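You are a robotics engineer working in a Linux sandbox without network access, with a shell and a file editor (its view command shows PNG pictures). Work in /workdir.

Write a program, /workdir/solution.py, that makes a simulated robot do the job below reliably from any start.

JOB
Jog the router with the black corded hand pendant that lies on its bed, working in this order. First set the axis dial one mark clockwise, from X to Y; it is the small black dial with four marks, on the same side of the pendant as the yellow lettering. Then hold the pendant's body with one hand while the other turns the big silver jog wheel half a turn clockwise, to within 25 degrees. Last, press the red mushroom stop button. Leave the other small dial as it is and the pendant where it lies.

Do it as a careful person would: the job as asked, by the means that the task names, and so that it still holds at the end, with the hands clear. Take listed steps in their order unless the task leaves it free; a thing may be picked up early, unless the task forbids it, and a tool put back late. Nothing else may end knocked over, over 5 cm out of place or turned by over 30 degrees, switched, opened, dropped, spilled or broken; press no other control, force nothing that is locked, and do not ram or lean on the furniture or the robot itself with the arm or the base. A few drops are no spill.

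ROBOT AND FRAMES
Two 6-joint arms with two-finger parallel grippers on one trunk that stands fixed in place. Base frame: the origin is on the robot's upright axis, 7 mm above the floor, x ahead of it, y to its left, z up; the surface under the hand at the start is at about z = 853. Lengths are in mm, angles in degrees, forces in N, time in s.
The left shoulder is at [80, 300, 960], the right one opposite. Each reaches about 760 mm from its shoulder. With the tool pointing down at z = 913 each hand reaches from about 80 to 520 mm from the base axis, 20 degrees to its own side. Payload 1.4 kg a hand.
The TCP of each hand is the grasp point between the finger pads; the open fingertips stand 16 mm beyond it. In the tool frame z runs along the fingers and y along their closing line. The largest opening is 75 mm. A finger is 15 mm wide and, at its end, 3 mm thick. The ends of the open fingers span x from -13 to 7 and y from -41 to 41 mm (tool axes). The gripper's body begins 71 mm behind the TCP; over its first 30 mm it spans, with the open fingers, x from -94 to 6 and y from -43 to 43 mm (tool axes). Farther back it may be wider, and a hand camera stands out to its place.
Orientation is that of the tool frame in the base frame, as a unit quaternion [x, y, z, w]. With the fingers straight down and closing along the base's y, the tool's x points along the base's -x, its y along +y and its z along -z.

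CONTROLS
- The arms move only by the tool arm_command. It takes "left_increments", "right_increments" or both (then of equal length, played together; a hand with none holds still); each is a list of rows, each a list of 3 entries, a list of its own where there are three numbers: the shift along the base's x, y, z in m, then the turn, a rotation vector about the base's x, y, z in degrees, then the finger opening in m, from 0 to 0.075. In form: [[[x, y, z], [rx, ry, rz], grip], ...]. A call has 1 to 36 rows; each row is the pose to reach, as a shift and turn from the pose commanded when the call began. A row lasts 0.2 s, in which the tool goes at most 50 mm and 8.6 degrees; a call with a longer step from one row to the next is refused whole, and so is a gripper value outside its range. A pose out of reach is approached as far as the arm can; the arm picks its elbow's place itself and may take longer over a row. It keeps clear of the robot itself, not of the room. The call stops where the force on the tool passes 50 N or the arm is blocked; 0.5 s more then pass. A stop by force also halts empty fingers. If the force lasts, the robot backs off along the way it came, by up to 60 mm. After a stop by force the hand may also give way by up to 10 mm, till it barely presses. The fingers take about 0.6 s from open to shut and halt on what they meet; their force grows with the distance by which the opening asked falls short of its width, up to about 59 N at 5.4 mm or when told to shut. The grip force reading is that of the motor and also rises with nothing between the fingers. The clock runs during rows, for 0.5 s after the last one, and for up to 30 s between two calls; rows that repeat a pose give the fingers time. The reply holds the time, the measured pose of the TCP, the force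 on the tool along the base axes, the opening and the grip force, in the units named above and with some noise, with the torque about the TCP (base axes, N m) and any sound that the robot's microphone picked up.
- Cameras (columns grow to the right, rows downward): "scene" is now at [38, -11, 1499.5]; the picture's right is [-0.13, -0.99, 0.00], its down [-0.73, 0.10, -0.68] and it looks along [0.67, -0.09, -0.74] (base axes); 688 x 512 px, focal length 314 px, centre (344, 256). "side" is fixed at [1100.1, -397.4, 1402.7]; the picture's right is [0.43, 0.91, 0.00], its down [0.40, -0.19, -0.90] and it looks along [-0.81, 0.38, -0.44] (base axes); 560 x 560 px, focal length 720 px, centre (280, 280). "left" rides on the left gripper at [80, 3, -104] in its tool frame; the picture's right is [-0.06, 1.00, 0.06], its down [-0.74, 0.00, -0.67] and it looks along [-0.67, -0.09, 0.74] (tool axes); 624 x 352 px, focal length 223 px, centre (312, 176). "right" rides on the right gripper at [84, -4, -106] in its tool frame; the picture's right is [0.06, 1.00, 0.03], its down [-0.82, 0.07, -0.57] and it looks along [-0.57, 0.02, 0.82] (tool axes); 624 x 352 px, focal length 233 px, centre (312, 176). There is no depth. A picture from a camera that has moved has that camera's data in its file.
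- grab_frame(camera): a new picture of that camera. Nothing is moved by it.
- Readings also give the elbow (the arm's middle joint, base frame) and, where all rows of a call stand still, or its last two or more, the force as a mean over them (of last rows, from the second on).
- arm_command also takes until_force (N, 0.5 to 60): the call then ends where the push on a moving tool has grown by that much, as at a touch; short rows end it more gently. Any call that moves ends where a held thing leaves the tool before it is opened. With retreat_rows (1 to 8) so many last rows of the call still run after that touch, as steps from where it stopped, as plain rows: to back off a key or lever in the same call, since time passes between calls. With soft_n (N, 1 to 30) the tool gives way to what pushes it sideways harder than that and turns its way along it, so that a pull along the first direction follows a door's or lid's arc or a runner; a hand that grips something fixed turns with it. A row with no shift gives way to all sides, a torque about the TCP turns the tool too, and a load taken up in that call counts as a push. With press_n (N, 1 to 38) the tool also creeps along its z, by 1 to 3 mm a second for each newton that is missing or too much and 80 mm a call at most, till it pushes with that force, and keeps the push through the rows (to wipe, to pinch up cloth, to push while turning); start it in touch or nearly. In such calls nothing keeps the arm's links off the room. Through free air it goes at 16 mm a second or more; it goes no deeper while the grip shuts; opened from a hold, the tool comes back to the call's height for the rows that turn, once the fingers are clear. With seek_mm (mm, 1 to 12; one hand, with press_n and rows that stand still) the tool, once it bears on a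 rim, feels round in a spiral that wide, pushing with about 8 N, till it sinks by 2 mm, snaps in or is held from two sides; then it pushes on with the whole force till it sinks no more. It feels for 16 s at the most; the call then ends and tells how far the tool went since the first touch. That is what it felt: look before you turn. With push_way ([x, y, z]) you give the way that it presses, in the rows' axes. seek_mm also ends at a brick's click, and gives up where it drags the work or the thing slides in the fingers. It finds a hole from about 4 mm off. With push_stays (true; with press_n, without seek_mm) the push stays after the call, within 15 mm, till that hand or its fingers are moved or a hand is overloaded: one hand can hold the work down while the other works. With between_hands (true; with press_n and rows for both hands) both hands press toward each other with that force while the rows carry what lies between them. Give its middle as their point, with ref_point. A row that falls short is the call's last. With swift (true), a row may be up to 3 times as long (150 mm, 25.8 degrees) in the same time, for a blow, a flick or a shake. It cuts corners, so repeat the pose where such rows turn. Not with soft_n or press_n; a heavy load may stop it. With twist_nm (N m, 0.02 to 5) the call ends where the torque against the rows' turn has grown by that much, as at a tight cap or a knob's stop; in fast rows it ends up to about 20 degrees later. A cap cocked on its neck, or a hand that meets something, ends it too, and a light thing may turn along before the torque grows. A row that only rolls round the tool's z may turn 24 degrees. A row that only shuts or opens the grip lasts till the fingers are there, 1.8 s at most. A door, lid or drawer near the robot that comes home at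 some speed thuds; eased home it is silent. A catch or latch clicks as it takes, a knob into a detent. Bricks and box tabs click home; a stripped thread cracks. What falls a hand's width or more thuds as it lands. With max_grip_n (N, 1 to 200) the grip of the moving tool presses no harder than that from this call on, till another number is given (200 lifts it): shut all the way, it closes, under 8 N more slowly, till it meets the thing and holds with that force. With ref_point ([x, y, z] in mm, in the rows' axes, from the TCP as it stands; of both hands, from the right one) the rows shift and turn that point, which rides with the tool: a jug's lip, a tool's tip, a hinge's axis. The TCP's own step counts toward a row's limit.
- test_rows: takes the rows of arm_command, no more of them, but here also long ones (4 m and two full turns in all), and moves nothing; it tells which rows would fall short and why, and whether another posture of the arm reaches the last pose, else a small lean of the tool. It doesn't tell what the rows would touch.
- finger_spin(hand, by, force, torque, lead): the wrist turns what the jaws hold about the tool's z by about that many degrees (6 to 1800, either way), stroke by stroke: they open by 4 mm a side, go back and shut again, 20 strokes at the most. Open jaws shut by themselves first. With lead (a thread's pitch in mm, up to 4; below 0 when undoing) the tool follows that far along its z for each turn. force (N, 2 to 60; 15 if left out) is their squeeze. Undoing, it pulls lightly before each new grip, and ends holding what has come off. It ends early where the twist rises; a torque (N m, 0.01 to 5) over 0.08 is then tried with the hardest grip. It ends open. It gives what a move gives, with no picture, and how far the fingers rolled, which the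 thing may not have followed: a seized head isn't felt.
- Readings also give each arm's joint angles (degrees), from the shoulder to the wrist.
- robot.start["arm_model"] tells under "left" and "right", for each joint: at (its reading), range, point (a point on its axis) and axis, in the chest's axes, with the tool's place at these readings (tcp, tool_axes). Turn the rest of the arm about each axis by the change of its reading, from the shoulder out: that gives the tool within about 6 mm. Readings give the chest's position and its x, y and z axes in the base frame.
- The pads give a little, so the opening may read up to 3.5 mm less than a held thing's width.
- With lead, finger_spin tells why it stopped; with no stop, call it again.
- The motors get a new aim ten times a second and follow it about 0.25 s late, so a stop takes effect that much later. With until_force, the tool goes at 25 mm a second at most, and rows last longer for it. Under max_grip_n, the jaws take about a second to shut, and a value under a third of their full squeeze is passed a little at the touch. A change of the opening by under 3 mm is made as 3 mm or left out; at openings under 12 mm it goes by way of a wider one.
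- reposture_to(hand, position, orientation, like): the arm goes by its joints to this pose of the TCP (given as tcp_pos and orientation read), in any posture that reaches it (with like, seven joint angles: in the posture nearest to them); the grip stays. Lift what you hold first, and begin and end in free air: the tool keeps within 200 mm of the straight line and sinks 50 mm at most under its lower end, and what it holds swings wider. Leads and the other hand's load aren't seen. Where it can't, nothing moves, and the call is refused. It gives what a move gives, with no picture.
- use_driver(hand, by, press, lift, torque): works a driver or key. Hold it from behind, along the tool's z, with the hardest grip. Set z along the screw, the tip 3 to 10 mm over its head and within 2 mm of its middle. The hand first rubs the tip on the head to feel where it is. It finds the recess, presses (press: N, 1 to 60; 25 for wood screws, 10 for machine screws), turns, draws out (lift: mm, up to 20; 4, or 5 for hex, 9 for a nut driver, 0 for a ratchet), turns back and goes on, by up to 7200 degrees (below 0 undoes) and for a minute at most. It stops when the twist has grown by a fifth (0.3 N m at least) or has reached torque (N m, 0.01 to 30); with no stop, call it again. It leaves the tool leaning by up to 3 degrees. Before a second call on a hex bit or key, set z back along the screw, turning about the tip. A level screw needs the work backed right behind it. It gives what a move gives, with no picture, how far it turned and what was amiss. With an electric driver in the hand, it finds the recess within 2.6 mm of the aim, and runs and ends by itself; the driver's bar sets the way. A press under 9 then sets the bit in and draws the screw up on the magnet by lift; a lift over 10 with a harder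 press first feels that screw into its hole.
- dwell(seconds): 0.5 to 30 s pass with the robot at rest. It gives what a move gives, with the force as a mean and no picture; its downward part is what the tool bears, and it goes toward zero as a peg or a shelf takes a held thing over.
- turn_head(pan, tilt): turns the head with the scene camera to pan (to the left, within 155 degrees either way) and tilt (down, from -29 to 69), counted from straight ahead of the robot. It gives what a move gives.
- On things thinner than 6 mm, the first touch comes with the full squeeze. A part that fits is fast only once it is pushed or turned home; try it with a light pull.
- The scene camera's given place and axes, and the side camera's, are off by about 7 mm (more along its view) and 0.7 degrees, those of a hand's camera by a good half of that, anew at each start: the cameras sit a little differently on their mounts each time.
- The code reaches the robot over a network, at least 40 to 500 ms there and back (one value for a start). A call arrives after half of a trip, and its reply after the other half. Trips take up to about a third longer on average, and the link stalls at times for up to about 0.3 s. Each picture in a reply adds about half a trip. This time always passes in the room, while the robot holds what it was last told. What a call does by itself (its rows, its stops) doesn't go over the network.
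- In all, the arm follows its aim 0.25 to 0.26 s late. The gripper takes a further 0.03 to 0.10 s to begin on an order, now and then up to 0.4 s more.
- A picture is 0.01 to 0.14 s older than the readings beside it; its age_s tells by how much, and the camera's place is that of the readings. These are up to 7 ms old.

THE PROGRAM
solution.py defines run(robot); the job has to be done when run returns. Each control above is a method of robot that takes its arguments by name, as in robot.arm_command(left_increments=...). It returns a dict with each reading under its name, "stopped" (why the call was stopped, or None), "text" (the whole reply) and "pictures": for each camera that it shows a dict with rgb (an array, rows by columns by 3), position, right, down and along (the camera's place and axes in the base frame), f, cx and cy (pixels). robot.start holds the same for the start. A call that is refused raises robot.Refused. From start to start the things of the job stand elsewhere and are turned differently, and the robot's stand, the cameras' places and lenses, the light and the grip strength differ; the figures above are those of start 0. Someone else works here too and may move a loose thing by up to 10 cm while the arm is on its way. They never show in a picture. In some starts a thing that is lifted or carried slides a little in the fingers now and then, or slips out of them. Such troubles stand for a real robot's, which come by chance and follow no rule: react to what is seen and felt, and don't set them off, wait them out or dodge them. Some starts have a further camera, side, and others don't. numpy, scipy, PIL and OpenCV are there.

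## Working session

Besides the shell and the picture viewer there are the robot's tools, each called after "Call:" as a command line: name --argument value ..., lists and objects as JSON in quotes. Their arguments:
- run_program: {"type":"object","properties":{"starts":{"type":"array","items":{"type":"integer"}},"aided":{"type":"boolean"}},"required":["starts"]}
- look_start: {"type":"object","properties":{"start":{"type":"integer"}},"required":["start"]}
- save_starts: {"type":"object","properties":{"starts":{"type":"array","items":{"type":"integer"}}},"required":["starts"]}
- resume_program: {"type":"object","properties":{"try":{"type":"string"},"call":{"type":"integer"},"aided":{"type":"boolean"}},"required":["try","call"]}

Start 0 reads:
t: 0.0
left_tcp_pos: [398.7, 297.2, 885.2]
left_orientation: [0.005, 1.0, -0.003, 0.004]
left_force: [0.1, 0.5, 0.5]
left_moment: [0.02, 0.0, -0.01]
left_opening: 74.9
left_grasp_force: 0.1
left_joint angles: [0.4, 26.6, 0.0, 93.2, 59.6, 89.7, -0.2]
left_elbow: [197.9, 299.1, 1195.9]
right_tcp_pos: [396.4, -299.2, 884.5]
right_orientation: [-0.003, 1.0, 0.004, -0.002]
right_force: [-0.3, 0.2, 0.0]
right_moment: [0.03, 0.02, -0.02]
right_opening: 74.9
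right_grasp_force: 0.1
right_joint angles: [0.0, 26.8, 0.0, 93.3, 60.0, 89.6, -0.3]
right_elbow: [199.0, -300.2, 1196.0]
chest position: [-0.2, 0.0, 959.9]
chest axes: [[1.0, 0.0, 0.0], [0.0, 1.0, 0.0], [0.0, 0.0, 1.0]]
head pan, tilt: [-7.4, 47.5]
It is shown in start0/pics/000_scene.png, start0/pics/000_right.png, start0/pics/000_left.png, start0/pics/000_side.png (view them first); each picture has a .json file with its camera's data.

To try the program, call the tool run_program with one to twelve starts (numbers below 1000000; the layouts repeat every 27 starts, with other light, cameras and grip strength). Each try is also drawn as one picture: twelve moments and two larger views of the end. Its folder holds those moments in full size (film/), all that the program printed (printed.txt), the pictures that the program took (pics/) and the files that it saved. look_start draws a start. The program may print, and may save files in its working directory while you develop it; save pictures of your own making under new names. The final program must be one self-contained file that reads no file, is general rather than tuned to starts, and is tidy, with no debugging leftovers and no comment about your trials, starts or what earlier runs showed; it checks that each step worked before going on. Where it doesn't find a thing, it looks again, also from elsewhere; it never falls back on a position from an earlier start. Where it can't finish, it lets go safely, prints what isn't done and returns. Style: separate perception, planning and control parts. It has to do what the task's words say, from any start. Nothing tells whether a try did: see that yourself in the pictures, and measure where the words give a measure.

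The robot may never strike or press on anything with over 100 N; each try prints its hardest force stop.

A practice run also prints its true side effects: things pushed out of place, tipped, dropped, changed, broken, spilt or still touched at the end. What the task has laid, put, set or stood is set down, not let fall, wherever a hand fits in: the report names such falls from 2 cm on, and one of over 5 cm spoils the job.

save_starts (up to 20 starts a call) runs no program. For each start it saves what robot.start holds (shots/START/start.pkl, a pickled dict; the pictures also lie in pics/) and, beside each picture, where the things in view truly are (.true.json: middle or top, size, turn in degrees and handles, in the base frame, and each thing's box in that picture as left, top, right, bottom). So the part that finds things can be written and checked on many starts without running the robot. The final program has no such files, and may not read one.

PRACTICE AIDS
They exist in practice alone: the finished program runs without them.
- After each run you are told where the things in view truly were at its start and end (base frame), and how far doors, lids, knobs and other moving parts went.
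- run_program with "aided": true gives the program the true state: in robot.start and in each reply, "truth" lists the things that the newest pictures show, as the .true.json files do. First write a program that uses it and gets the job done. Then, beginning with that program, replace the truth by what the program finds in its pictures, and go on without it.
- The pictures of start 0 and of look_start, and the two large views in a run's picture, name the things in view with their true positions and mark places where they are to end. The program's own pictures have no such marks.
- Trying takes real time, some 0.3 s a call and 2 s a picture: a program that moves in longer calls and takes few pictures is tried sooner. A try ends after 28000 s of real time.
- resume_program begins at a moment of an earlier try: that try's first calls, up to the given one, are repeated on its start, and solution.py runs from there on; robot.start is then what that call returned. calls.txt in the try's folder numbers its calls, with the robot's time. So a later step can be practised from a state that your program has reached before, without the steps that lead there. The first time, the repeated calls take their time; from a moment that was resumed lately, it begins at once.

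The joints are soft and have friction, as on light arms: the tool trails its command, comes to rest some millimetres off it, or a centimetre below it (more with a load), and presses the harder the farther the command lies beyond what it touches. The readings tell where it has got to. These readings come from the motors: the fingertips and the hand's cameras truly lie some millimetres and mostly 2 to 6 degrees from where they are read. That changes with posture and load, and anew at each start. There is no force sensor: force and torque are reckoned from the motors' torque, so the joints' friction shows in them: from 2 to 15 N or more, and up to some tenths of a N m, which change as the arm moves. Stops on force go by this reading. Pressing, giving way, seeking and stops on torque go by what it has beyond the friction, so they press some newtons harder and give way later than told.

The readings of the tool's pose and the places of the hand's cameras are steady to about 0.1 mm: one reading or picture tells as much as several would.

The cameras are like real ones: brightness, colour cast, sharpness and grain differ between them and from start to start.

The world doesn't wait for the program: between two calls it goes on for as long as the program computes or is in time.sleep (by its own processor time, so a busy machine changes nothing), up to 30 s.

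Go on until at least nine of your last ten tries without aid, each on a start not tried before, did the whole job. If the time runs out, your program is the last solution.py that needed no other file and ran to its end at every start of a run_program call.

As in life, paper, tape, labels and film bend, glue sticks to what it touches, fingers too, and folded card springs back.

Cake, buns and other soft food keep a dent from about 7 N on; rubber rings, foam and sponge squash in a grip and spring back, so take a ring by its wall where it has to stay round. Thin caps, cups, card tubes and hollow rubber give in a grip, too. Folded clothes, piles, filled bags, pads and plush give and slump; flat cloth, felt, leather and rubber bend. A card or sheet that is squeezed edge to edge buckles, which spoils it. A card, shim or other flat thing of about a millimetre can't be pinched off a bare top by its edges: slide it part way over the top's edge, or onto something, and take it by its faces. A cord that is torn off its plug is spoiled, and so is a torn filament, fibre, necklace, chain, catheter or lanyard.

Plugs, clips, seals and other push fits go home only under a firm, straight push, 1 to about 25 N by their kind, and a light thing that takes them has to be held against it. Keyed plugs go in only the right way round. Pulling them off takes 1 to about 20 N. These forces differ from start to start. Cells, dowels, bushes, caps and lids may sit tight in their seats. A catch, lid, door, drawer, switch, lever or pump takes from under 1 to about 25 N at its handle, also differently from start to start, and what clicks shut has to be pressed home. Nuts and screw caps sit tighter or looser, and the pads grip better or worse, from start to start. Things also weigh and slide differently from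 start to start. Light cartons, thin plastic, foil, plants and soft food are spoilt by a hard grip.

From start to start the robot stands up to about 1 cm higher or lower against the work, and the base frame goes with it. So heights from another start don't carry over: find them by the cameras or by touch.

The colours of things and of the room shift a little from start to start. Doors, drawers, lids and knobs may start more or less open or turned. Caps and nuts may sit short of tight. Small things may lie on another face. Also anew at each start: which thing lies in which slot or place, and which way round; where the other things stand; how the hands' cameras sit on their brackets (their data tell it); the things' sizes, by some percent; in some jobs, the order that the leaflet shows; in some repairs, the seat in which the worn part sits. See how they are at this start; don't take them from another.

```bash
cd /workdir && ls -laR . | head -50 && cat start0/pics/*.json
```

```text
.:
total 16
drwxr-xr-x  4 agent agent 4096 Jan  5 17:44 .
drwxr-xr-x 22 root  root  4096 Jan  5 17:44 ..
drwxr-xr-x  2 agent agent 4096 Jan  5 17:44 pics
drwxr-xr-x  3 agent agent 4096 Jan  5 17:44 start0

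./pics:
total 8
drwxr-xr-x 2 agent agent 4096 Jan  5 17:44 .
drwxr-xr-x 4 agent agent 4096 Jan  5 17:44 ..

./start0:
total 12
drwxr-xr-x 3 agent agent 4096 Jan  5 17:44 .
drwxr-xr-x 4 agent agent 4096 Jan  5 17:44 ..
drwxr-xr-x 2 agent agent 4096 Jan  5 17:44 pics

./start0/pics:
total 1488
drwxr-xr-x 2 agent agent   4096 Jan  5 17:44 .
drwxr-xr-x 3 agent agent   4096 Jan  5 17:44 ..
-rw-r--r-- 1 agent agent    195 Jan  1  1970 000_left.json
-rw-r--r-- 1 agent agent 268485 Jan  1  1970 000_left.png
-rw-r--r-- 1 agent agent    197 Jan  1  1970 000_right.json
-rw-r--r-- 1 agent agent 245443 Jan  1  1970 000_right.png
-rw-r--r-- 1 agent agent    195 Jan  1  1970 000_scene.json
-rw-r--r-- 1 agent agent 512078 Jan  1  1970 000_scene.png
-rw-r--r-- 1 agent agent    196 Jan  1  1970 000_side.json
-rw-r--r-- 1 agent agent 466340 Jan  1  1970 000_side.png
{"position": [318.0, 301.1, 988.8], "right": [0.0767, 0.9946, -0.0703], "down": [0.7385, -0.0093, 0.6743], "along": [0.67, -0.1036, -0.7352], "f": 223.3, "cx": 312.0, "cy": 176.0, "age_s": 0.027}{"position": [313.3, -305.8, 991.2], "right": [-0.0688, 0.9974, -0.0191], "down": [0.8222, 0.0675, 0.5653], "along": [0.5651, 0.0232, -0.8247], "f": 232.8, "cx": 312.0, "cy": 176.0, "age_s": 0.036}{"position": [38.0, -11.0, 1499.5], "right": [-0.129, -0.9916, 0.0], "down": [-0.7313, 0.0951, -0.6754], "along": [0.6697, -0.0871, -0.7375], "f": 313.5, "cx": 344.0, "cy": 256.0, "age_s": 0.028}{"position": [1100.1, -397.4, 1402.7], "right": [0.4254, 0.905, 0.0], "down": [0.3988, -0.1875, -0.8977], "along": [-0.8124, 0.3818, -0.4407], "f": 720.3, "cx": 280.0, "cy": 280.0, "age_s": 0.056}
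```

View /workdir/start0/pics/000_scene.png

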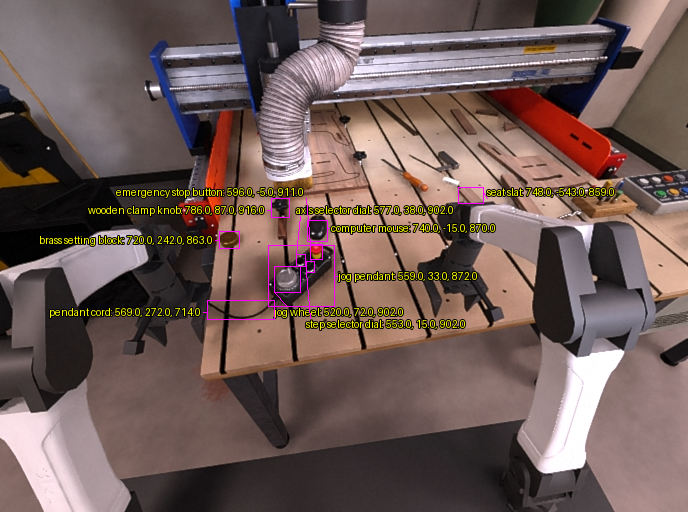

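View /workdir/start0/pics/000_right.png

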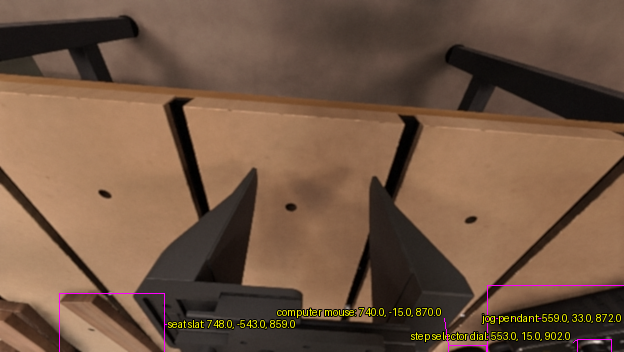

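View /workdir/start0/pics/000_left.png

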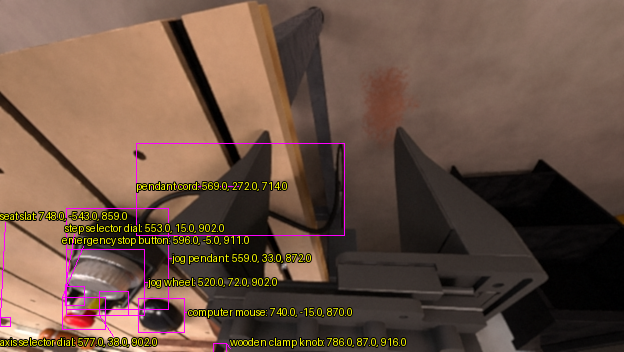

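View /workdir/start0/pics/000_side.png

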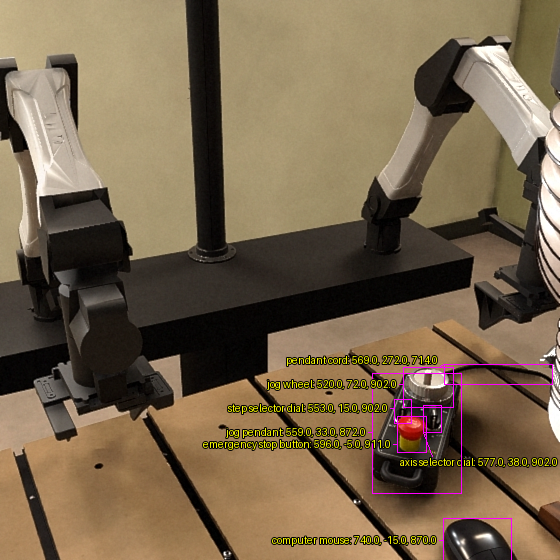

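Call:
save_starts --starts '[0,1,2,3,4,5,6,7,8,9,10,11,12,13,14,15,16,17,18,19]'

```text
shots/0: start.pkl, pics/000_scene.true.json, pics/000_right.true.json, pics/000_left.true.json, pics/000_side.true.json
shots/1: start.pkl, pics/000_scene.true.json, pics/000_right.true.json, pics/000_left.true.json, pics/000_side.true.json
shots/2: start.pkl, pics/000_scene.true.json, pics/000_right.true.json, pics/000_left.true.json, pics/000_side.true.json
shots/3: start.pkl, pics/000_scene.true.json, pics/000_right.true.json, pics/000_left.true.json, pics/000_side.true.json
shots/4: start.pkl, pics/000_scene.true.json, pics/000_right.true.json, pics/000_left.true.json, pics/000_side.true.json
shots/5: start.pkl, pics/000_scene.true.json, pics/000_right.true.json, pics/000_left.true.json, pics/000_side.true.json
shots/6: start.pkl, pics/000_scene.true.json, pics/000_right.true.json, pics/000_left.true.json, pics/000_side.true.json
shots/7: start.pkl, pics/000_scene.true.json, pics/000_right.true.json, pics/000_left.true.json, pics/000_side.true.json
shots/8: start.pkl, pics/000_scene.true.json, pics/000_right.true.json, pics/000_left.true.json, pics/000_side.true.json
shots/9: start.pkl, pics/000_scene.true.json, pics/000_right.true.json, pics/000_left.true.json, pics/000_side.true.json
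shots/10: start.pkl, pics/000_scene.true.json, pics/000_right.true.json, pics/000_left.true.json, pics/000_side.true.json
shots/11: start.pkl, pics/000_scene.true.json, pics/000_right.true.json, pics/000_left.true.json, pics/000_side.true.json
shots/12: start.pkl, pics/000_scene.true.json, pics/000_right.true.json, pics/000_left.true.json, pics/000_side.true.json
shots/13: start.pkl, pics/000_scene.true.json, pics/000_right.true.json, pics/000_left.true.json, pics/000_side.true.json
shots/14: start.pkl, pics/000_scene.true.json, pics/000_right.true.json, pics/000_left.true.json, pics/000_side.true.json
shots/15: start.pkl, pics/000_scene.true.json, pics/000_right.true.json, pics/000_left.true.json, pics/000_side.true.json
shots/16: start.pkl, pics/000_scene.true.json, pics/000_right.true.json, pics/000_left.true.json, pics/000_side.true.json
shots/17: start.pkl, pics/000_scene.true.json, pics/000_right.true.json, pics/000_left.true.json, pics/000_side.true.json
shots/18: start.pkl, pics/000_scene.true.json, pics/000_right.true.json, pics/000_left.true.json, pics/000_side.true.json
shots/19: start.pkl, pics/000_scene.true.json, pics/000_right.true.json, pics/000_left.true.json, pics/000_side.true.json
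```

```bash
cd /workdir && nproc && free -g && python3 -c "import cv2, scipy, numpy, PIL; print(cv2.__version__, scipy.__version__, numpy.__version__, PIL.__version__)"; python3 --version; pip list 2>/dev/null | head -50
```

```text
2
               total        used        free      shared  buff/cache   available
Mem:               3           0           3           0           0           3
Swap:              0           0           0
4.12.0 1.16.1 2.3.5 12.3.0
Python 3.13.15
```

```bash
cd /workdir && ls -R shots/0 && cat shots/0/pics/000_scene.true.json && python3 -c "
import pickle
s=pickle.load(open('shots/0/start.pkl','rb'))
for k,v in s.items():
    if k=='pictures':
        for c,p in v.items(): print(c,{a:(b.shape if a=='rgb' else b) for a,b in p.items()})
    else: print(repr(k),':',v)
"
```

```text
shots/0:
pics
start.pkl

shots/0/pics:
000_left.json
000_left.png
000_left.true.json
000_right.json
000_right.png
000_right.true.json
000_scene.json
000_scene.png
000_scene.true.json
000_side.json
000_side.png
000_side.true.json
{"time_s": 0.0, "things": [{"name": "axis selector dial", "centre": [577.0, 38.0, 902.0], "handles": [[577.0, 38.0, 907.0]], "moves": "turns", "axis": [0.0, 0.0, -1.0], "pivot": [577.0, 38.0, 891.0], "now": -15.0, "shut_open": [-45.0, 45.0], "box": [296, 254, 305, 266]}, {"name": "jog pendant", "centre": [559.0, 33.0, 872.0], "size": [72.0, 215.0, 38.0], "yaw": -136.0, "tilt": 0, "foot_top_z": [853.0, 891.0], "box": [268, 245, 334, 306]}, {"name": "jog wheel", "centre": [520.0, 72.0, 902.0], "handles": [[530.0, 62.0, 923.0]], "moves": "turns", "axis": [0.0, 0.0, -1.0], "pivot": [520.0, 73.0, 891.0], "now": 0.0, "shut_open": [0.0, 360.0], "box": [274, 266, 300, 292]}, {"name": "emergency stop button", "centre": [596.0, -5.0, 911.0], "handles":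 [[596.0, -5.0, 919.0]], "moves": "slides", "axis": [0.0, 0.0, -1.0], "now": 0.0, "shut_open": [0.0, 4.0], "box": [310, 244, 322, 259]}, {"name": "pendant cord", "centre": [569.0, 272.0, 714.0], "corners": [[703.0, 302.0, 696.0], [670.0, 308.0, 558.0], [454.0, 176.0, 856.0], [484.0, 110.0, 869.0]], "top_z": 869.0, "box": [207, 300, 274, 319]}, {"name": "step selector dial", "centre": [553.0, 15.0, 902.0], "handles": [[553.0, 15.0, 907.0]], "moves": "turns", "axis": [0.0, 0.0, -1.0], "pivot": [553.0, 15.0, 891.0], "now": 0.0, "shut_open": [-35.0, 35.0], "box": [306, 261, 314, 272]}, {"name": "brass setting block", "centre": [720.0, 242.0, 863.0], "size": [52.0, 52.0, 19.0], "yaw": -87.0, "tilt": 0, "foot_top_z": [853.0, 872.0], "box": [219, 231, 239, 248]}, {"name": "seat slat", "centre": [748.0, -543.0, 859.0], "size": [242.0, 42.0, 11.0], "yaw": 9.0, "tilt": 0, "foot_top_z": [853.0, 864.0], "box": [458, 187, 483, 203]}, {"name": "wooden clamp knob", "centre": [786.0, 87.0, 916.0], "handles": [[786.0, 87.0, 921.0]], "moves": "turns", "axis": [0.0, 0.0, 1.0], "pivot": [786.0, 87.0, 882.0], "now": -128.0, "shut_open": [-180.0, 1800.0], "box": [271, 198, 289, 217]}, {"name": "computer mouse", "centre": [740.0, -15.0, 870.0], "size": [101.0, 58.0, 35.0], "yaw": -8.0, "tilt": 0, "foot_top_z": [853.0, 888.0], "box": [307, 220, 327, 241]}]}'stopped' : None
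'text' : t: 0.0
left_tcp_pos: [398.7, 297.2, 885.2]
left_orientation: [0.005, 1.0, -0.003, 0.004]
left_force: [0.1, 0.5, 0.5]
left_moment: [0.02, 0.0, -0.01]
left_opening: 74.9
left_grasp_force: 0.1
left_joint angles: [0.4, 26.6, 0.0, 93.2, 59.6, 89.7, -0.2]
left_elbow: [197.9, 299.1, 1195.9]
right_tcp_pos: [396.4, -299.2, 884.5]
right_orientation: [-0.003, 1.0, 0.004, -0.002]
right_force: [-0.3, 0.2, 0.0]
right_moment: [0.03, 0.02, -0.02]
right_opening: 74.9
right_grasp_force: 0.1
right_joint angles: [0.0, 26.8, 0.0, 93.3, 60.0, 89.6, -0.3]
right_elbow: [199.0, -300.2, 1196.0]
chest position: [-0.2, 0.0, 959.9]
chest axes: [[1.0, 0.0, 0.0], [0.0, 1.0, 0.0], [0.0, 0.0, 1.0]]
head pan, tilt: [-7.4, 47.5]
't' : 0.0
'left_tcp_pos' : [398.7, 297.2, 885.2]
'left_orientation' : [0.005, 1.0, -0.003, 0.004]
'left_force' : [0.1, 0.5, 0.5]
'left_moment' : [0.02, 0.0, -0.01]
'left_opening' : 74.9
'left_grasp_force' : 0.1
'left_joint angles' : [0.4, 26.6, 0.0, 93.2, 59.6, 89.7, -0.2]
'left_elbow' : [197.9, 299.1, 1195.9]
'right_tcp_pos' : [396.4, -299.2, 884.5]
'right_orientation' : [-0.003, 1.0, 0.004, -0.002]
'right_force' : [-0.3, 0.2, 0.0]
'right_moment' : [0.03, 0.02, -0.02]
'right_opening' : 74.9
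'right_grasp_force' : 0.1
'right_joint angles' : [0.0, 26.8, 0.0, 93.3, 60.0, 89.6, -0.3]
'right_elbow' : [199.0, -300.2, 1196.0]
'chest position' : [-0.2, 0.0, 959.9]
'chest axes' : [[1.0, 0.0, 0.0], [0.0, 1.0, 0.0], [0.0, 0.0, 1.0]]
'head pan, tilt' : [-7.4, 47.5]
scene {'position': array([  38. ,  -11. , 1499.5]), 'right': array([-0.129 , -0.9916,  0.    ]), 'down': array([-0.7313,  0.0951, -0.6754]), 'along': array([ 0.6697, -0.0871, -0.7375]), 'f': 313.5, 'cx': 344.0, 'cy': 256.0, 'age_s': 0.028, 'rgb': (512, 688, 3)}
right {'position': array([ 313.3, -305.8,  991.2]), 'right': array([-0.0688,  0.9974, -0.0191]), 'down': array([0.8222, 0.0675, 0.5653]), 'along': array([ 0.5651,  0.0232, -0.8247]), 'f': 232.8, 'cx': 312.0, 'cy': 176.0, 'age_s': 0.036, 'rgb': (352, 624, 3)}
left {'position': array([318. , 301.1, 988.8]), 'right': array([ 0.0767,  0.9946, -0.0703]), 'down': array([ 0.7385, -0.0093,  0.6743]), 'along': array([ 0.67  , -0.1036, -0.7352]), 'f': 223.3, 'cx': 312.0, 'cy': 176.0, 'age_s': 0.027, 'rgb': (352, 624, 3)}
side {'position': array([1100.1, -397.4, 1402.7]), 'right': array([0.4254, 0.905 , 0.    ]), 'down': array([ 0.3988, -0.1875, -0.8977]), 'along': array([-0.8124,  0.3818, -0.4407]), 'f': 720.3, 'cx': 280.0, 'cy': 280.0, 'age_s': 0.056, 'rgb': (560, 560, 3)}
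'arm_model' : {'left': {'at': [0.36, 26.6, 0.0, 93.25, 59.6, 89.67, -0.21], 'range': [[-148.0, 173.0], [-88.0, 118.0], [0.0, 0.0], [2.0, 175.0], [-88.0, 88.0], [2.0, 178.0], [-118.0, 118.0]], 'point': [[60.0, 300.0, -40.9], [80.0, 299.8, 0.0], [80.0, 299.8, 0.0], [198.2, 299.1, 236.0], [440.6, 297.6, 166.1], [480.8, 297.3, 92.5], [441.6, 297.4, 56.8]], 'axis': [[0.0, 0.0, -1.0], [0.0064, 1.0, 0.0], [0.0, 0.0, 0.0], [0.0064, 1.0, 0.0], [0.0064, 1.0, 0.0], [0.9999, -0.0063, 0.0096], [-0.0095, 0.0058, 0.9999]], 'slides': [False, False, False, False, False, False, False], 'tcp': [398.9, 297.1, -74.6], 'tool_axes': [[-0.9999, 0.0101, -0.0096], [0.0101, 0.9999, -0.0057], [0.0095, -0.0058, -0.9999]]}, 'right': {'at': [-0.04, 26.78, 0.0, 93.33, 60.05, 89.56, -0.33], 'range': [[-148.0, 173.0], [-88.0, 118.0], [0.0, 0.0], [2.0, 175.0], [-88.0, 88.0], [2.0, 178.0], [-118.0, 118.0]], 'point': [[60.0, -300.0, -40.9], [80.0, -300.0, 0.0], [80.0, -300.0, 0.0], [199.0, -300.1, 235.7], [441.0, -300.3, 164.7], [480.3, -300.3, 90.6], [440.7, -300.0, 55.4]], 'axis': [[0.0, 0.0, 1.0], [0.0008, 1.0, 0.0], [0.0, 0.0, 0.0], [0.0008, 1.0, 0.0], [0.0008, 1.0, 0.0], [-1.0, 0.0008, 0.0028], [-0.0028, 0.0076, -1.0]], 'slides': [False, False, False, False, False, False, False], 'tcp': [396.3, -299.2, -75.5], 'tool_axes': [[-1.0, -0.0051, 0.0028], [-0.0051, 1.0, 0.0076], [-0.0028, 0.0076, -1.0]]}}
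```

Call:
save_starts --starts '[20,21,22,23,24,25,26,27,28,29,30,31,32,33,34,35,36,37,38,39]'

```text
shots/20: start.pkl, pics/000_scene.true.json, pics/000_right.true.json, pics/000_left.true.json, pics/000_side.true.json
shots/21: start.pkl, pics/000_scene.true.json, pics/000_right.true.json, pics/000_left.true.json, pics/000_side.true.json
shots/22: start.pkl, pics/000_scene.true.json, pics/000_right.true.json, pics/000_left.true.json, pics/000_side.true.json
shots/23: start.pkl, pics/000_scene.true.json, pics/000_right.true.json, pics/000_left.true.json, pics/000_side.true.json
shots/24: start.pkl, pics/000_scene.true.json, pics/000_right.true.json, pics/000_left.true.json, pics/000_side.true.json
shots/25: start.pkl, pics/000_scene.true.json, pics/000_right.true.json, pics/000_left.true.json, pics/000_side.true.json
shots/26: start.pkl, pics/000_scene.true.json, pics/000_right.true.json, pics/000_left.true.json, pics/000_side.true.json
shots/27: start.pkl, pics/000_scene.true.json, pics/000_right.true.json, pics/000_left.true.json, pics/000_side.true.json
shots/28: start.pkl, pics/000_scene.true.json, pics/000_right.true.json, pics/000_left.true.json, pics/000_side.true.json
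shots/29: start.pkl, pics/000_scene.true.json, pics/000_right.true.json, pics/000_left.true.json, pics/000_side.true.json
shots/30: start.pkl, pics/000_scene.true.json, pics/000_right.true.json, pics/000_left.true.json, pics/000_side.true.json
shots/31: start.pkl, pics/000_scene.true.json, pics/000_right.true.json, pics/000_left.true.json, pics/000_side.true.json
shots/32: start.pkl, pics/000_scene.true.json, pics/000_right.true.json, pics/000_left.true.json, pics/000_side.true.json
shots/33: start.pkl, pics/000_scene.true.json, pics/000_right.true.json, pics/000_left.true.json, pics/000_side.true.json
shots/34: start.pkl, pics/000_scene.true.json, pics/000_right.true.json, pics/000_left.true.json, pics/000_side.true.json
shots/35: start.pkl, pics/000_scene.true.json, pics/000_right.true.json, pics/000_left.true.json, pics/000_side.true.json
shots/36: start.pkl, pics/000_scene.true.json, pics/000_right.true.json, pics/000_left.true.json, pics/000_side.true.json
shots/37: start.pkl, pics/000_scene.true.json, pics/000_right.true.json, pics/000_left.true.json, pics/000_side.true.json
shots/38: start.pkl, pics/000_scene.true.json, pics/000_right.true.json, pics/000_left.true.json, pics/000_side.true.json
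shots/39: start.pkl, pics/000_scene.true.json, pics/000_right.true.json, pics/000_left.true.json, pics/000_side.true.json
```

```bash
cd /workdir && mkdir -p dev && cat > dev/summ.py <<'E'
import json,pickle,glob,numpy as np,sys
for s in sorted(int(p.split('/')[1]) for p in glob.glob('shots/*')):
    st=pickle.load(open(f'shots/{s}/start.pkl','rb'))
    T={t['name']:t for t in json.load(open(f'shots/{s}/pics/000_scene.true.json'))['things']}
    p=T['jog pendant'];c=np.array(p['centre']);y=np.radians(p['yaw'])
    R=np.array([[np.cos(y),np.sin(y),0],[-np.sin(y),np.cos(y),0],[0,0,1]])
    def loc(q): 
        v=R@(np.array(q)-c); v[2]=q[2]-p['foot_top_z'][0]; return np.round(v).astype(int).tolist()
    g=lambda n,k: loc(T[n][k] if k!='handles' else T[n][k][0]) if n in T else None
    print(s,p['centre'],p['yaw'],p['size'],p['foot_top_z'][0],'ax',g('axis selector dial','handles'),T.get('axis selector dial',{}).get('now'),'st',g('step selector dial','handles'),T.get('step selector dial',{}).get('now'),'wh',g('jog wheel','pivot'),g('jog wheel','handles'),T['jog wheel']['now'],'es',g('emergency stop button','handles'),'side' in st['pictures'],st['head pan, tilt'],round(st['left_tcp_pos'][2]))
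E
python3 dev/summ.py
```

```text
0 [559.0, 33.0, 872.0] -136.0 [72.0, 215.0, 38.0] 853.0 ax [-16, 9, 54] -15.0 st [17, 9, 54] 0.0 wh [0, -56, 38] [1, -41, 70] 0.0 es [0, 53, 66] True [-7.4, 47.5] 885
1 [668.0, 88.0, 878.0] 29.0 [72.0, 215.0, 38.0] 859.0 ax [-17, 8, 54] -15.0 st [17, 9, 54] 0.0 wh [0, -55, 38] [0, -41, 70] 0.0 es [0, 53, 66] True [3.6, 33.4] 884
2 [514.0, 76.0, 871.0] 27.0 [72.0, 215.0, 38.0] 852.0 ax [-16, 8, 54] -15.0 st [17, 8, 54] 0.0 wh [0, -56, 38] [0, -42, 70] 0.0 es [1, 52, 66] True [-4.2, 47.7] 887
3 [636.0, -105.0, 871.0] -113.0 [72.0, 215.0, 38.0] 852.0 ax [-17, 8, 54] -15.0 st [17, 8, 54] 0.0 wh [1, -55, 38] [0, -41, 70] -0.0 es [1, 52, 66] True [-29.2, 50.1] 886
4 [575.0, 20.0, 882.0] 10.0 [72.0, 215.0, 38.0] 863.0 ax [-17, 9, 54] -15.0 st [17, 9, 54] 0.0 wh [0, -55, 38] [0, -41, 70] 0.0 es [0, 53, 66] True [11.2, 46.6] 887
5 [600.0, 12.0, 880.0] -30.0 [72.0, 215.0, 38.0] 861.0 ax [-17, 9, 54] -15.0 st [16, 8, 54] 0.0 wh [0, -56, 38] [-1, -41, 70] -0.0 es [0, 53, 66] True [0.4, 54.6] 887
6 [507.0, 82.0, 887.0] -131.0 [72.0, 215.0, 38.0] 868.0 ax [-17, 9, 54] -15.0 st [16, 9, 54] 0.0 wh [0, -55, 38] [0, -41, 70] 0.0 es [-1, 52, 66] True [10.4, 52.5] 885
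7 [617.0, -43.0, 870.0] -164.0 [72.0, 215.0, 38.0] 851.0 ax [-16, 9, 54] -15.0 st [17, 8, 54] 0.0 wh [0, -56, 38] [0, -41, 70] 0.0 es [0, 52, 66] True [9.2, 56.2] 886
8 [543.0, 73.0, 869.0] 89.0 [72.0, 215.0, 38.0] 850.0 ax [-16, 9, 54] -15.0 st [17, 9, 54] -0.0 wh [1, -55, 38] [1, -41, 70] -0.0 es [0, 53, 66] True [18.8, 51.0] 885
9 [562.0, -37.0, 886.0] 38.0 [72.0, 215.0, 38.0] 867.0 ax [-17, 8, 54] -15.0 st [17, 8, 54] -0.0 wh [0, -56, 38] [-1, -41, 70] -0.0 es [-1, 53, 66] True [-14.2, 55.1] 885
10 [482.0, -132.0, 872.0] -84.0 [72.0, 215.0, 38.0] 853.0 ax [-17, 9, 54] -15.0 st [16, 8, 54] 0.0 wh [-1, -55, 38] [0, -41, 70] -0.0 es [-1, 52, 66] True [-30.7, 47.1] 887
11 [651.0, -50.0, 876.0] -3.0 [72.0, 215.0, 38.0] 857.0 ax [-17, 9, 54] -15.0 st [17, 9, 54] 0.0 wh [1, -55, 38] [0, -41, 70] -0.0 es [0, 53, 66] True [9.2, 42.8] 885
12 [596.0, -121.0, 869.0] 57.0 [72.0, 215.0, 38.0] 850.0 ax [-16, 9, 54] -15.0 st [17, 9, 54] -0.0 wh [0, -55, 38] [0, -40, 70] -0.0 es [0, 53, 66] True [-28.8, 54.6] 887
13 [525.0, -85.0, 871.0] 155.0 [72.0, 215.0, 38.0] 852.0 ax [-16, 8, 54] -15.0 st [17, 9, 54] 0.0 wh [1, -56, 38] [0, -41, 70] 0.0 es [0, 53, 66] True [8.7, 49.1] 885
14 [583.0, 41.0, 878.0] 56.0 [72.0, 215.0, 38.0] 859.0 ax [-16, 8, 54] -15.0 st [17, 9, 54] -0.0 wh [0, -55, 38] [0, -41, 70] -0.0 es [0, 53, 66] True [-13.6, 53.9] 888
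15 [563.0, -5.0, 877.0] 138.0 [72.0, 215.0, 38.0] 858.0 ax [-16, 9, 54] -15.0 st [17, 8, 54] 0.0 wh [0, -55, 38] [0, -40, 70] 0.0 es [1, 53, 66] True [-7.3, 39.5] 885
16 [534.0, -25.0, 880.0] -1.0 [72.0, 215.0, 38.0] 861.0 ax [-16, 9, 54] -15.0 st [17, 9, 54] 0.0 wh [1, -55, 38] [1, -41, 70] 0.0 es [0, 53, 66] True [6.0, 47.9] 886
17 [596.0, -5.0, 880.0] -97.0 [72.0, 215.0, 38.0] 861.0 ax [-17, 8, 54] -15.0 st [16, 8, 54] 0.0 wh [0, -55, 38] [0, -41, 70] -0.0 es [0, 52, 66] True [15.0, 53.0] 886
18 [576.0, -127.0, 875.0] -81.0 [72.0, 215.0, 38.0] 856.0 ax [-16, 9, 54] -15.0 st [17, 9, 54] 0.0 wh [0, -56, 38] [0, -40, 70] 0.0 es [1, 52, 66] True [6.3, 43.8] 886
19 [597.0, -39.0, 887.0] 84.0 [72.0, 215.0, 38.0] 868.0 ax [-17, 9, 54] -15.0 st [16, 9, 54] -0.0 wh [0, -55, 38] [-1, -40, 70] -0.0 es [1, 52, 66] True [5.0, 40.1] 885
20 [561.0, -11.0, 871.0] 62.0 [72.0, 215.0, 38.0] 852.0 ax [-16, 9, 54] -15.0 st [17, 9, 54] 0.0 wh [0, -55, 38] [0, -41, 70] 0.0 es [0, 52, 66] True [-11.8, 54.6] 886
21 [515.0, 71.0, 870.0] 73.0 [72.0, 215.0, 38.0] 851.0 ax [-16, 9, 54] -15.0 st [16, 8, 54] -0.0 wh [0, -55, 38] [0, -41, 70] 0.0 es [0, 52, 66] True [3.8, 47.1] 886
22 [691.0, -17.0, 882.0] 11.0 [72.0, 215.0, 38.0] 863.0 ax [-17, 8, 54] -15.0 st [17, 8, 54] 0.0 wh [0, -56, 38] [0, -42, 70] -0.0 es [1, 52, 66] True [7.6, 39.5] 886
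23 [606.0, 54.0, 880.0] -7.0 [72.0, 215.0, 38.0] 861.0 ax [-16, 9, 54] -15.0 st [17, 9, 54] 0.0 wh [1, -55, 38] [1, -40, 70] -0.0 es [1, 52, 66] True [19.6, 51.6] 891
24 [683.0, 30.0, 878.0] 56.0 [72.0, 215.0, 38.0] 859.0 ax [-16, 9, 54] -15.0 st [17, 9, 54] -0.0 wh [0, -55, 38] [0, -41, 70] -0.0 es [1, 52, 66] True [8.8, 49.2] 890
25 [572.0, -39.0, 881.0] -61.0 [72.0, 215.0, 38.0] 862.0 ax [-17, 8, 54] -15.0 st [16, 8, 54] 0.0 wh [0, -56, 38] [0, -41, 70] -0.0 es [0, 53, 66] True [-2.2, 51.2] 886
26 [605.0, 37.0, 886.0] 159.0 [72.0, 215.0, 38.0] 867.0 ax [-16, 9, 54] -15.0 st [17, 10, 54] 0.0 wh [1, -54, 38] [1, -40, 70] 0.0 es [0, 53, 66] True [-10.8, 47.9] 885
27 [559.0, 33.0, 872.0] -136.0 [72.0, 215.0, 38.0] 853.0 ax [-16, 9, 54] -15.0 st [17, 9, 54] 0.0 wh [0, -56, 38] [1, -41, 70] 0.0 es [0, 53, 66] True [-10.1, 42.8] 884
28 [668.0, 88.0, 878.0] 29.0 [72.0, 215.0, 38.0] 859.0 ax [-17, 8, 54] -15.0 st [17, 9, 54] 0.0 wh [0, -55, 38] [0, -41, 70] 0.0 es [0, 53, 66] True [25.9, 44.8] 885
29 [514.0, 76.0, 871.0] 27.0 [72.0, 215.0, 38.0] 852.0 ax [-16, 8, 54] -15.0 st [17, 8, 54] 0.0 wh [0, -56, 38] [0, -42, 70] 0.0 es [1, 52, 66] True [3.0, 49.4] 886
30 [636.0, -105.0, 871.0] -113.0 [72.0, 215.0, 38.0] 852.0 ax [-17, 8, 54] -15.0 st [17, 8, 54] 0.0 wh [1, -55, 38] [0, -41, 70] -0.0 es [1, 52, 66] True [-21.2, 42.7] 886
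31 [575.0, 20.0, 882.0] 10.0 [72.0, 215.0, 38.0] 863.0 ax [-17, 9, 54] -15.0 st [17, 9, 54] 0.0 wh [0, -55, 38] [0, -41, 70] 0.0 es [0, 53, 66] True [9.7, 47.8] 886
32 [600.0, 12.0, 880.0] -30.0 [72.0, 215.0, 38.0] 861.0 ax [-17, 9, 54] -15.0 st [16, 8, 54] 0.0 wh [0, -56, 38] [-1, -41, 70] -0.0 es [0, 53, 66] True [17.4, 40.8] 887
33 [507.0, 82.0, 887.0] -131.0 [72.0, 215.0, 38.0] 868.0 ax [-17, 9, 54] -15.0 st [16, 9, 54] 0.0 wh [0, -55, 38] [0, -41, 70] 0.0 es [-1, 52, 66] True [3.2, 56.6] 884
34 [617.0, -43.0, 870.0] -164.0 [72.0, 215.0, 38.0] 851.0 ax [-16, 9, 54] -15.0 st [17, 8, 54] 0.0 wh [0, -56, 38] [0, -41, 70] 0.0 es [0, 52, 66] True [-18.6, 42.5] 885
35 [543.0, 73.0, 869.0] 89.0 [72.0, 215.0, 38.0] 850.0 ax [-16, 9, 54] -15.0 st [17, 9, 54] -0.0 wh [1, -55, 38] [1, -41, 70] -0.0 es [0, 53, 66] True [-5.5, 43.8] 885
36 [562.0, -37.0, 886.0] 38.0 [72.0, 215.0, 38.0] 867.0 ax [-17, 8, 54] -15.0 st [17, 8, 54] -0.0 wh [0, -56, 38] [-1, -41, 70] -0.0 es [-1, 53, 66] True [10.4, 51.7] 884
37 [482.0, -132.0, 872.0] -84.0 [72.0, 215.0, 38.0] 853.0 ax [-17, 9, 54] -15.0 st [16, 8, 54] 0.0 wh [-1, -55, 38] [0, -41, 70] -0.0 es [-1, 52, 66] True [-31.0, 60.8] 886
38 [651.0, -50.0, 876.0] -3.0 [72.0, 215.0, 38.0] 857.0 ax [-17, 9, 54] -15.0 st [17, 9, 54] 0.0 wh [1, -55, 38] [0, -41, 70] -0.0 es [0, 53, 66] True [-13.9, 47.6] 886
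39 [596.0, -121.0, 869.0] 57.0 [72.0, 215.0, 38.0] 850.0 ax [-16, 9, 54] -15.0 st [17, 9, 54] -0.0 wh [0, -55, 38] [0, -40, 70] -0.0 es [0, 53, 66] True [10.5, 59.3] 886
```

```bash
cd /workdir && cat > dev/mont.py <<'E'
import json,pickle,glob,numpy as np,sys,cv2
from PIL import Image
def crop(rgb,box,half,out):
    cx,cy=(box[0]+box[2])/2,(box[1]+box[3])/2
    s=out/(2*half)
    M=np.array([[s,0,out/2-s*cx],[0,s,out/2-s*cy]])
    return cv2.warpAffine(rgb,M,(out,out),flags=cv2.INTER_CUBIC)
for cam,half in (('scene',55),('side',100)):
    ims=[]
    for s in range(28):
        st=pickle.load(open(f'shots/{s}/start.pkl','rb'))
        T={t['name']:t for t in json.load(open(f'shots/{s}/pics/000_{cam}.true.json'))['things']}
        if 'jog pendant' not in T: ims.append(np.zeros((260,260,3),np.uint8)); continue
        im=crop(st['pictures'][cam]['rgb'],T['jog pendant']['box'],half,260)
        cv2.putText(im,str(s),(5,20),0,0.7,(0,255,0),2)
        ims.append(im)
    Image.fromarray(np.vstack([np.hstack(ims[i:i+7]) for i in range(0,28,7)])).save(f'dev/m_{cam}.png')
E
python3 dev/mont.py
```

```text
(no output)
```

View /workdir/dev/m_scene.png

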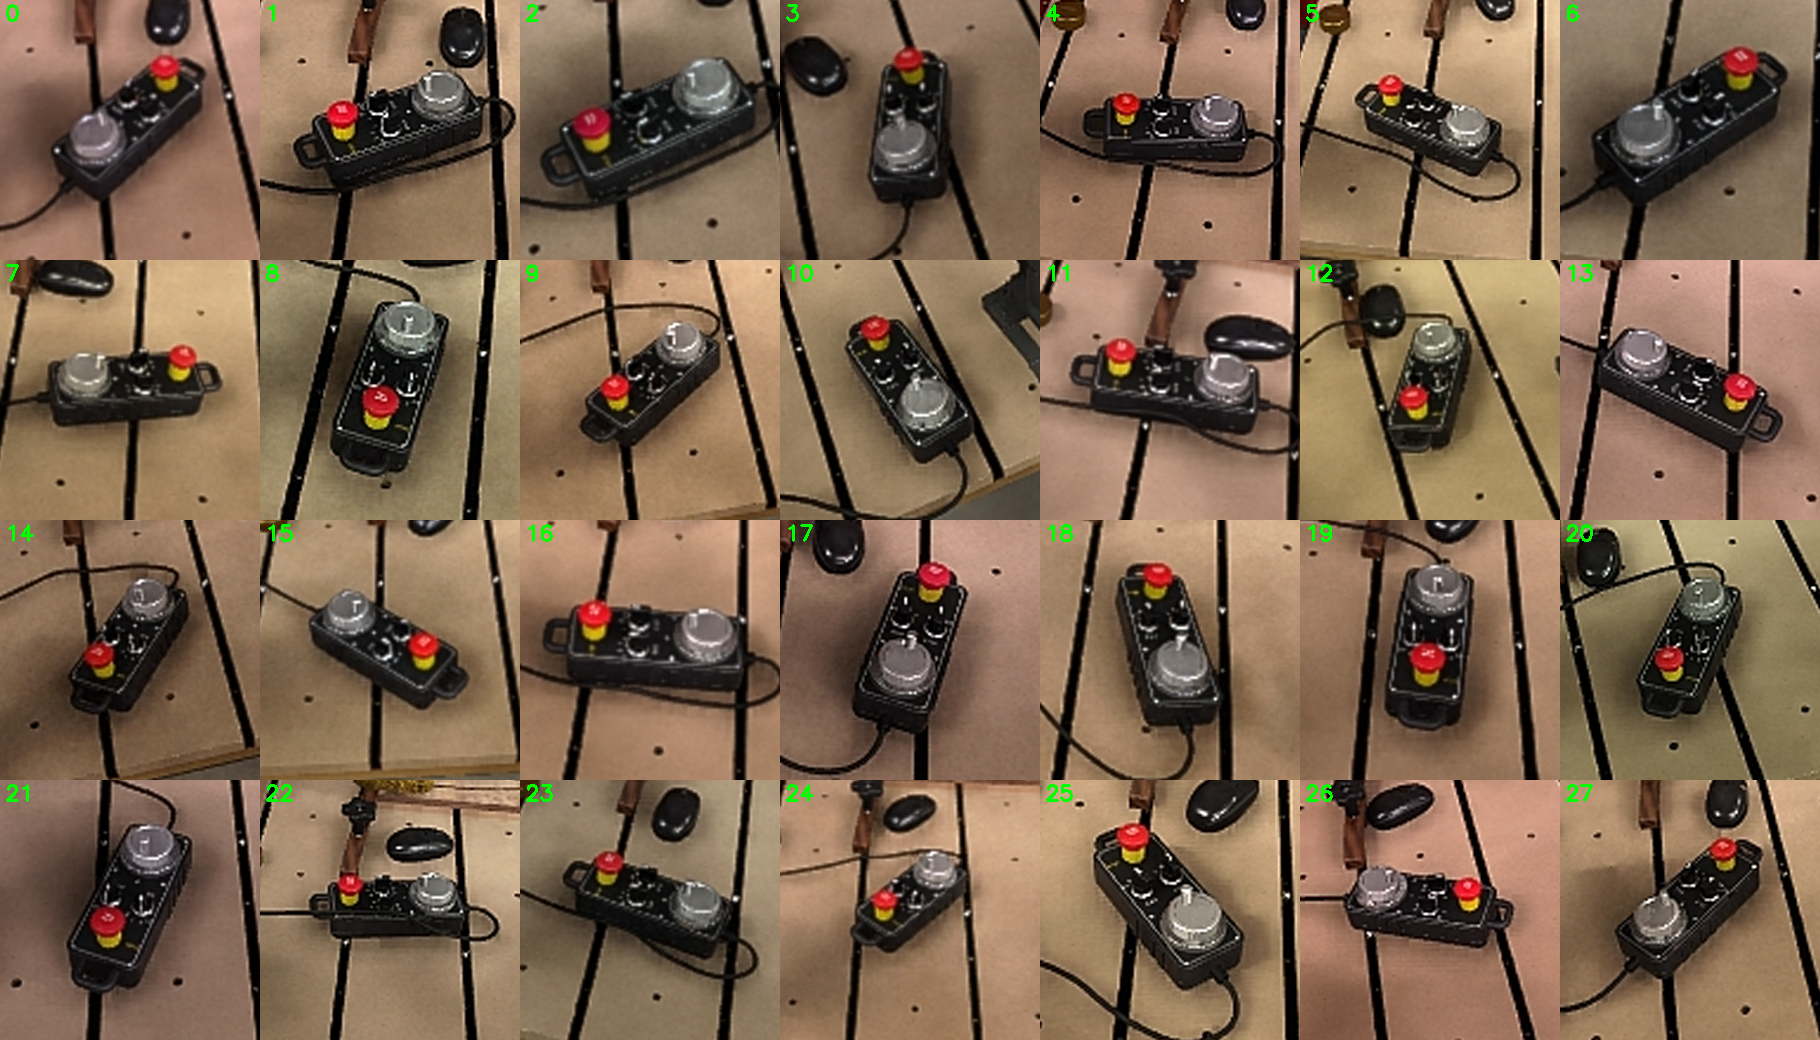

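View /workdir/dev/m_side.png

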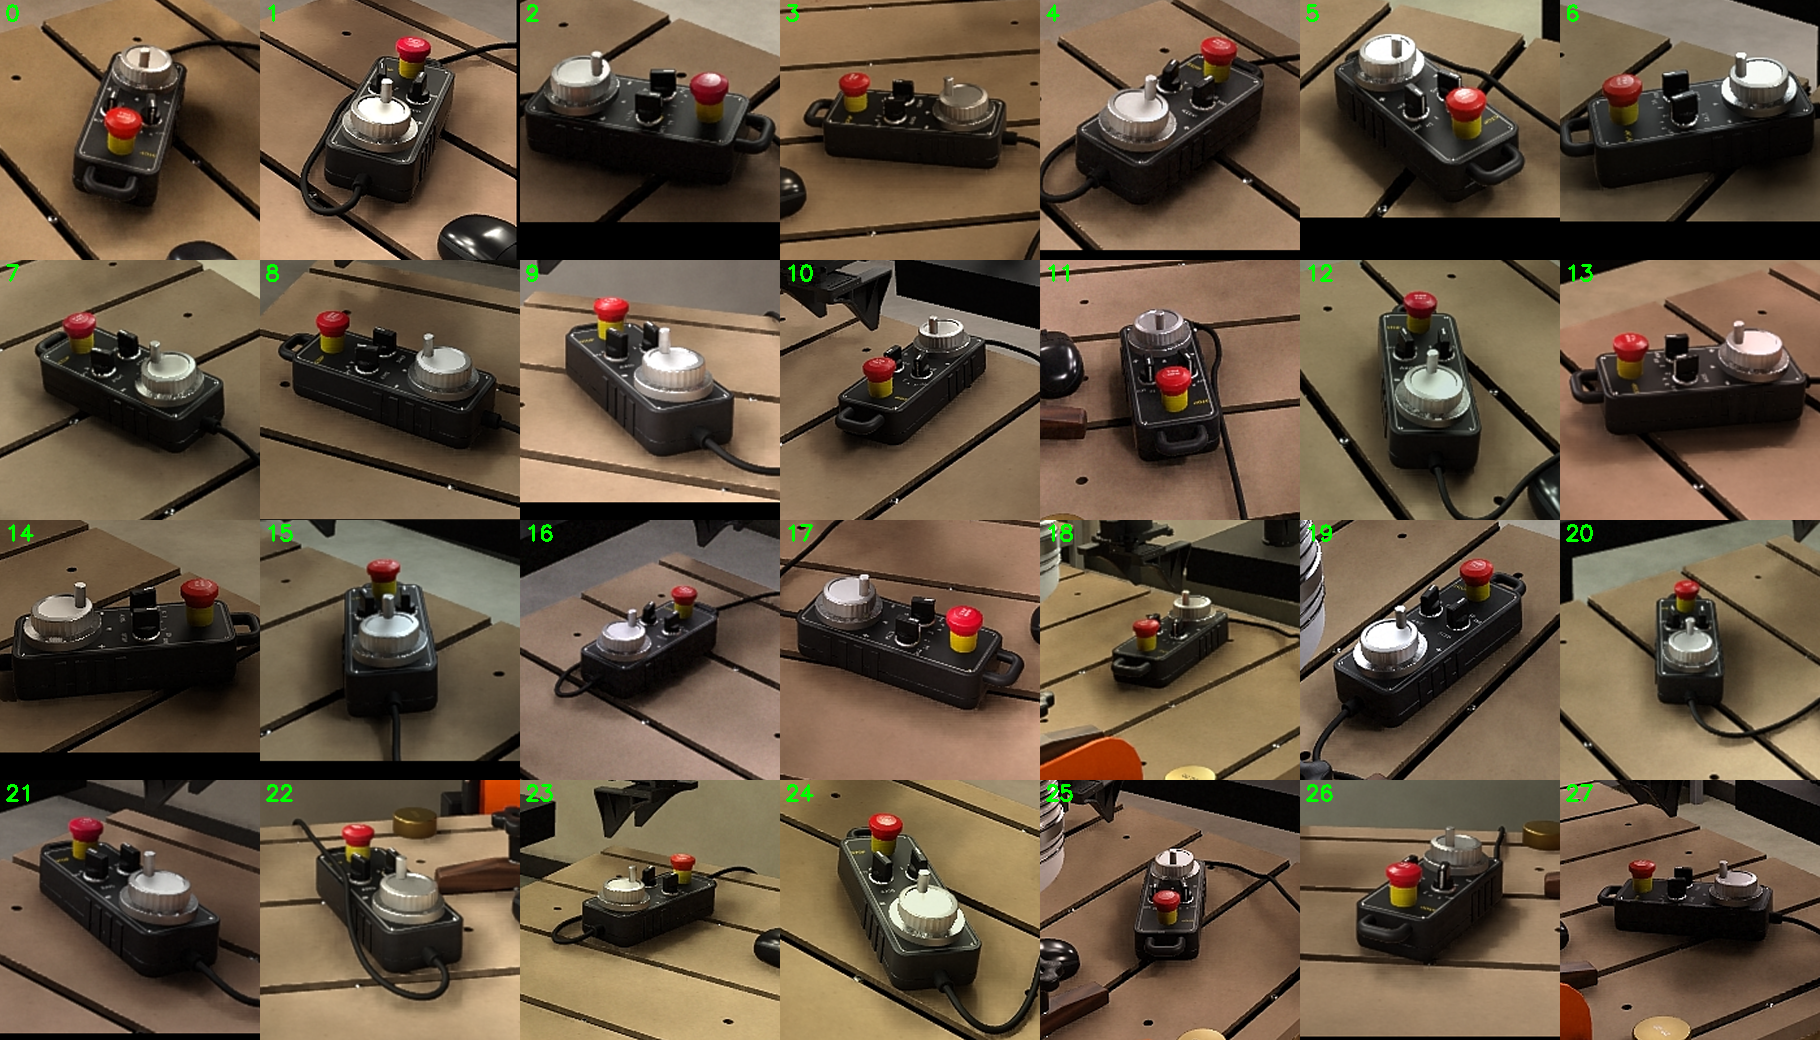

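```bash
cd /workdir && cat > dev/mont2.py <<'E'
import json,pickle,glob,numpy as np,sys,cv2
from PIL import Image
def crop(rgb,box,half,out):
    cx,cy=(box[0]+box[2])/2,(box[1]+box[3])/2
    s=out/(2*half)
    M=np.array([[s,0,out/2-s*cx],[0,s,out/2-s*cy]])
    im=cv2.warpAffine(rgb,M,(out,out),flags=cv2.INTER_CUBIC)
    return (255*(im/255.)**0.6).astype(np.uint8)
ims=[]
for s in (22,19,2,11,21,14):
    st=pickle.load(open(f'shots/{s}/start.pkl','rb'))
    T={t['name']:t for t in json.load(open(f'shots/{s}/pics/000_side.true.json'))['things']}
    ims.append(crop(st['pictures']['side']['rgb'],T['jog pendant']['box'],100,520))
Image.fromarray(np.vstack([np.hstack(ims[i:i+3]) for i in range(0,6,3)])).save(f'dev/m.png')
E
python3 dev/mont2.py
```

```text
(no output)
```

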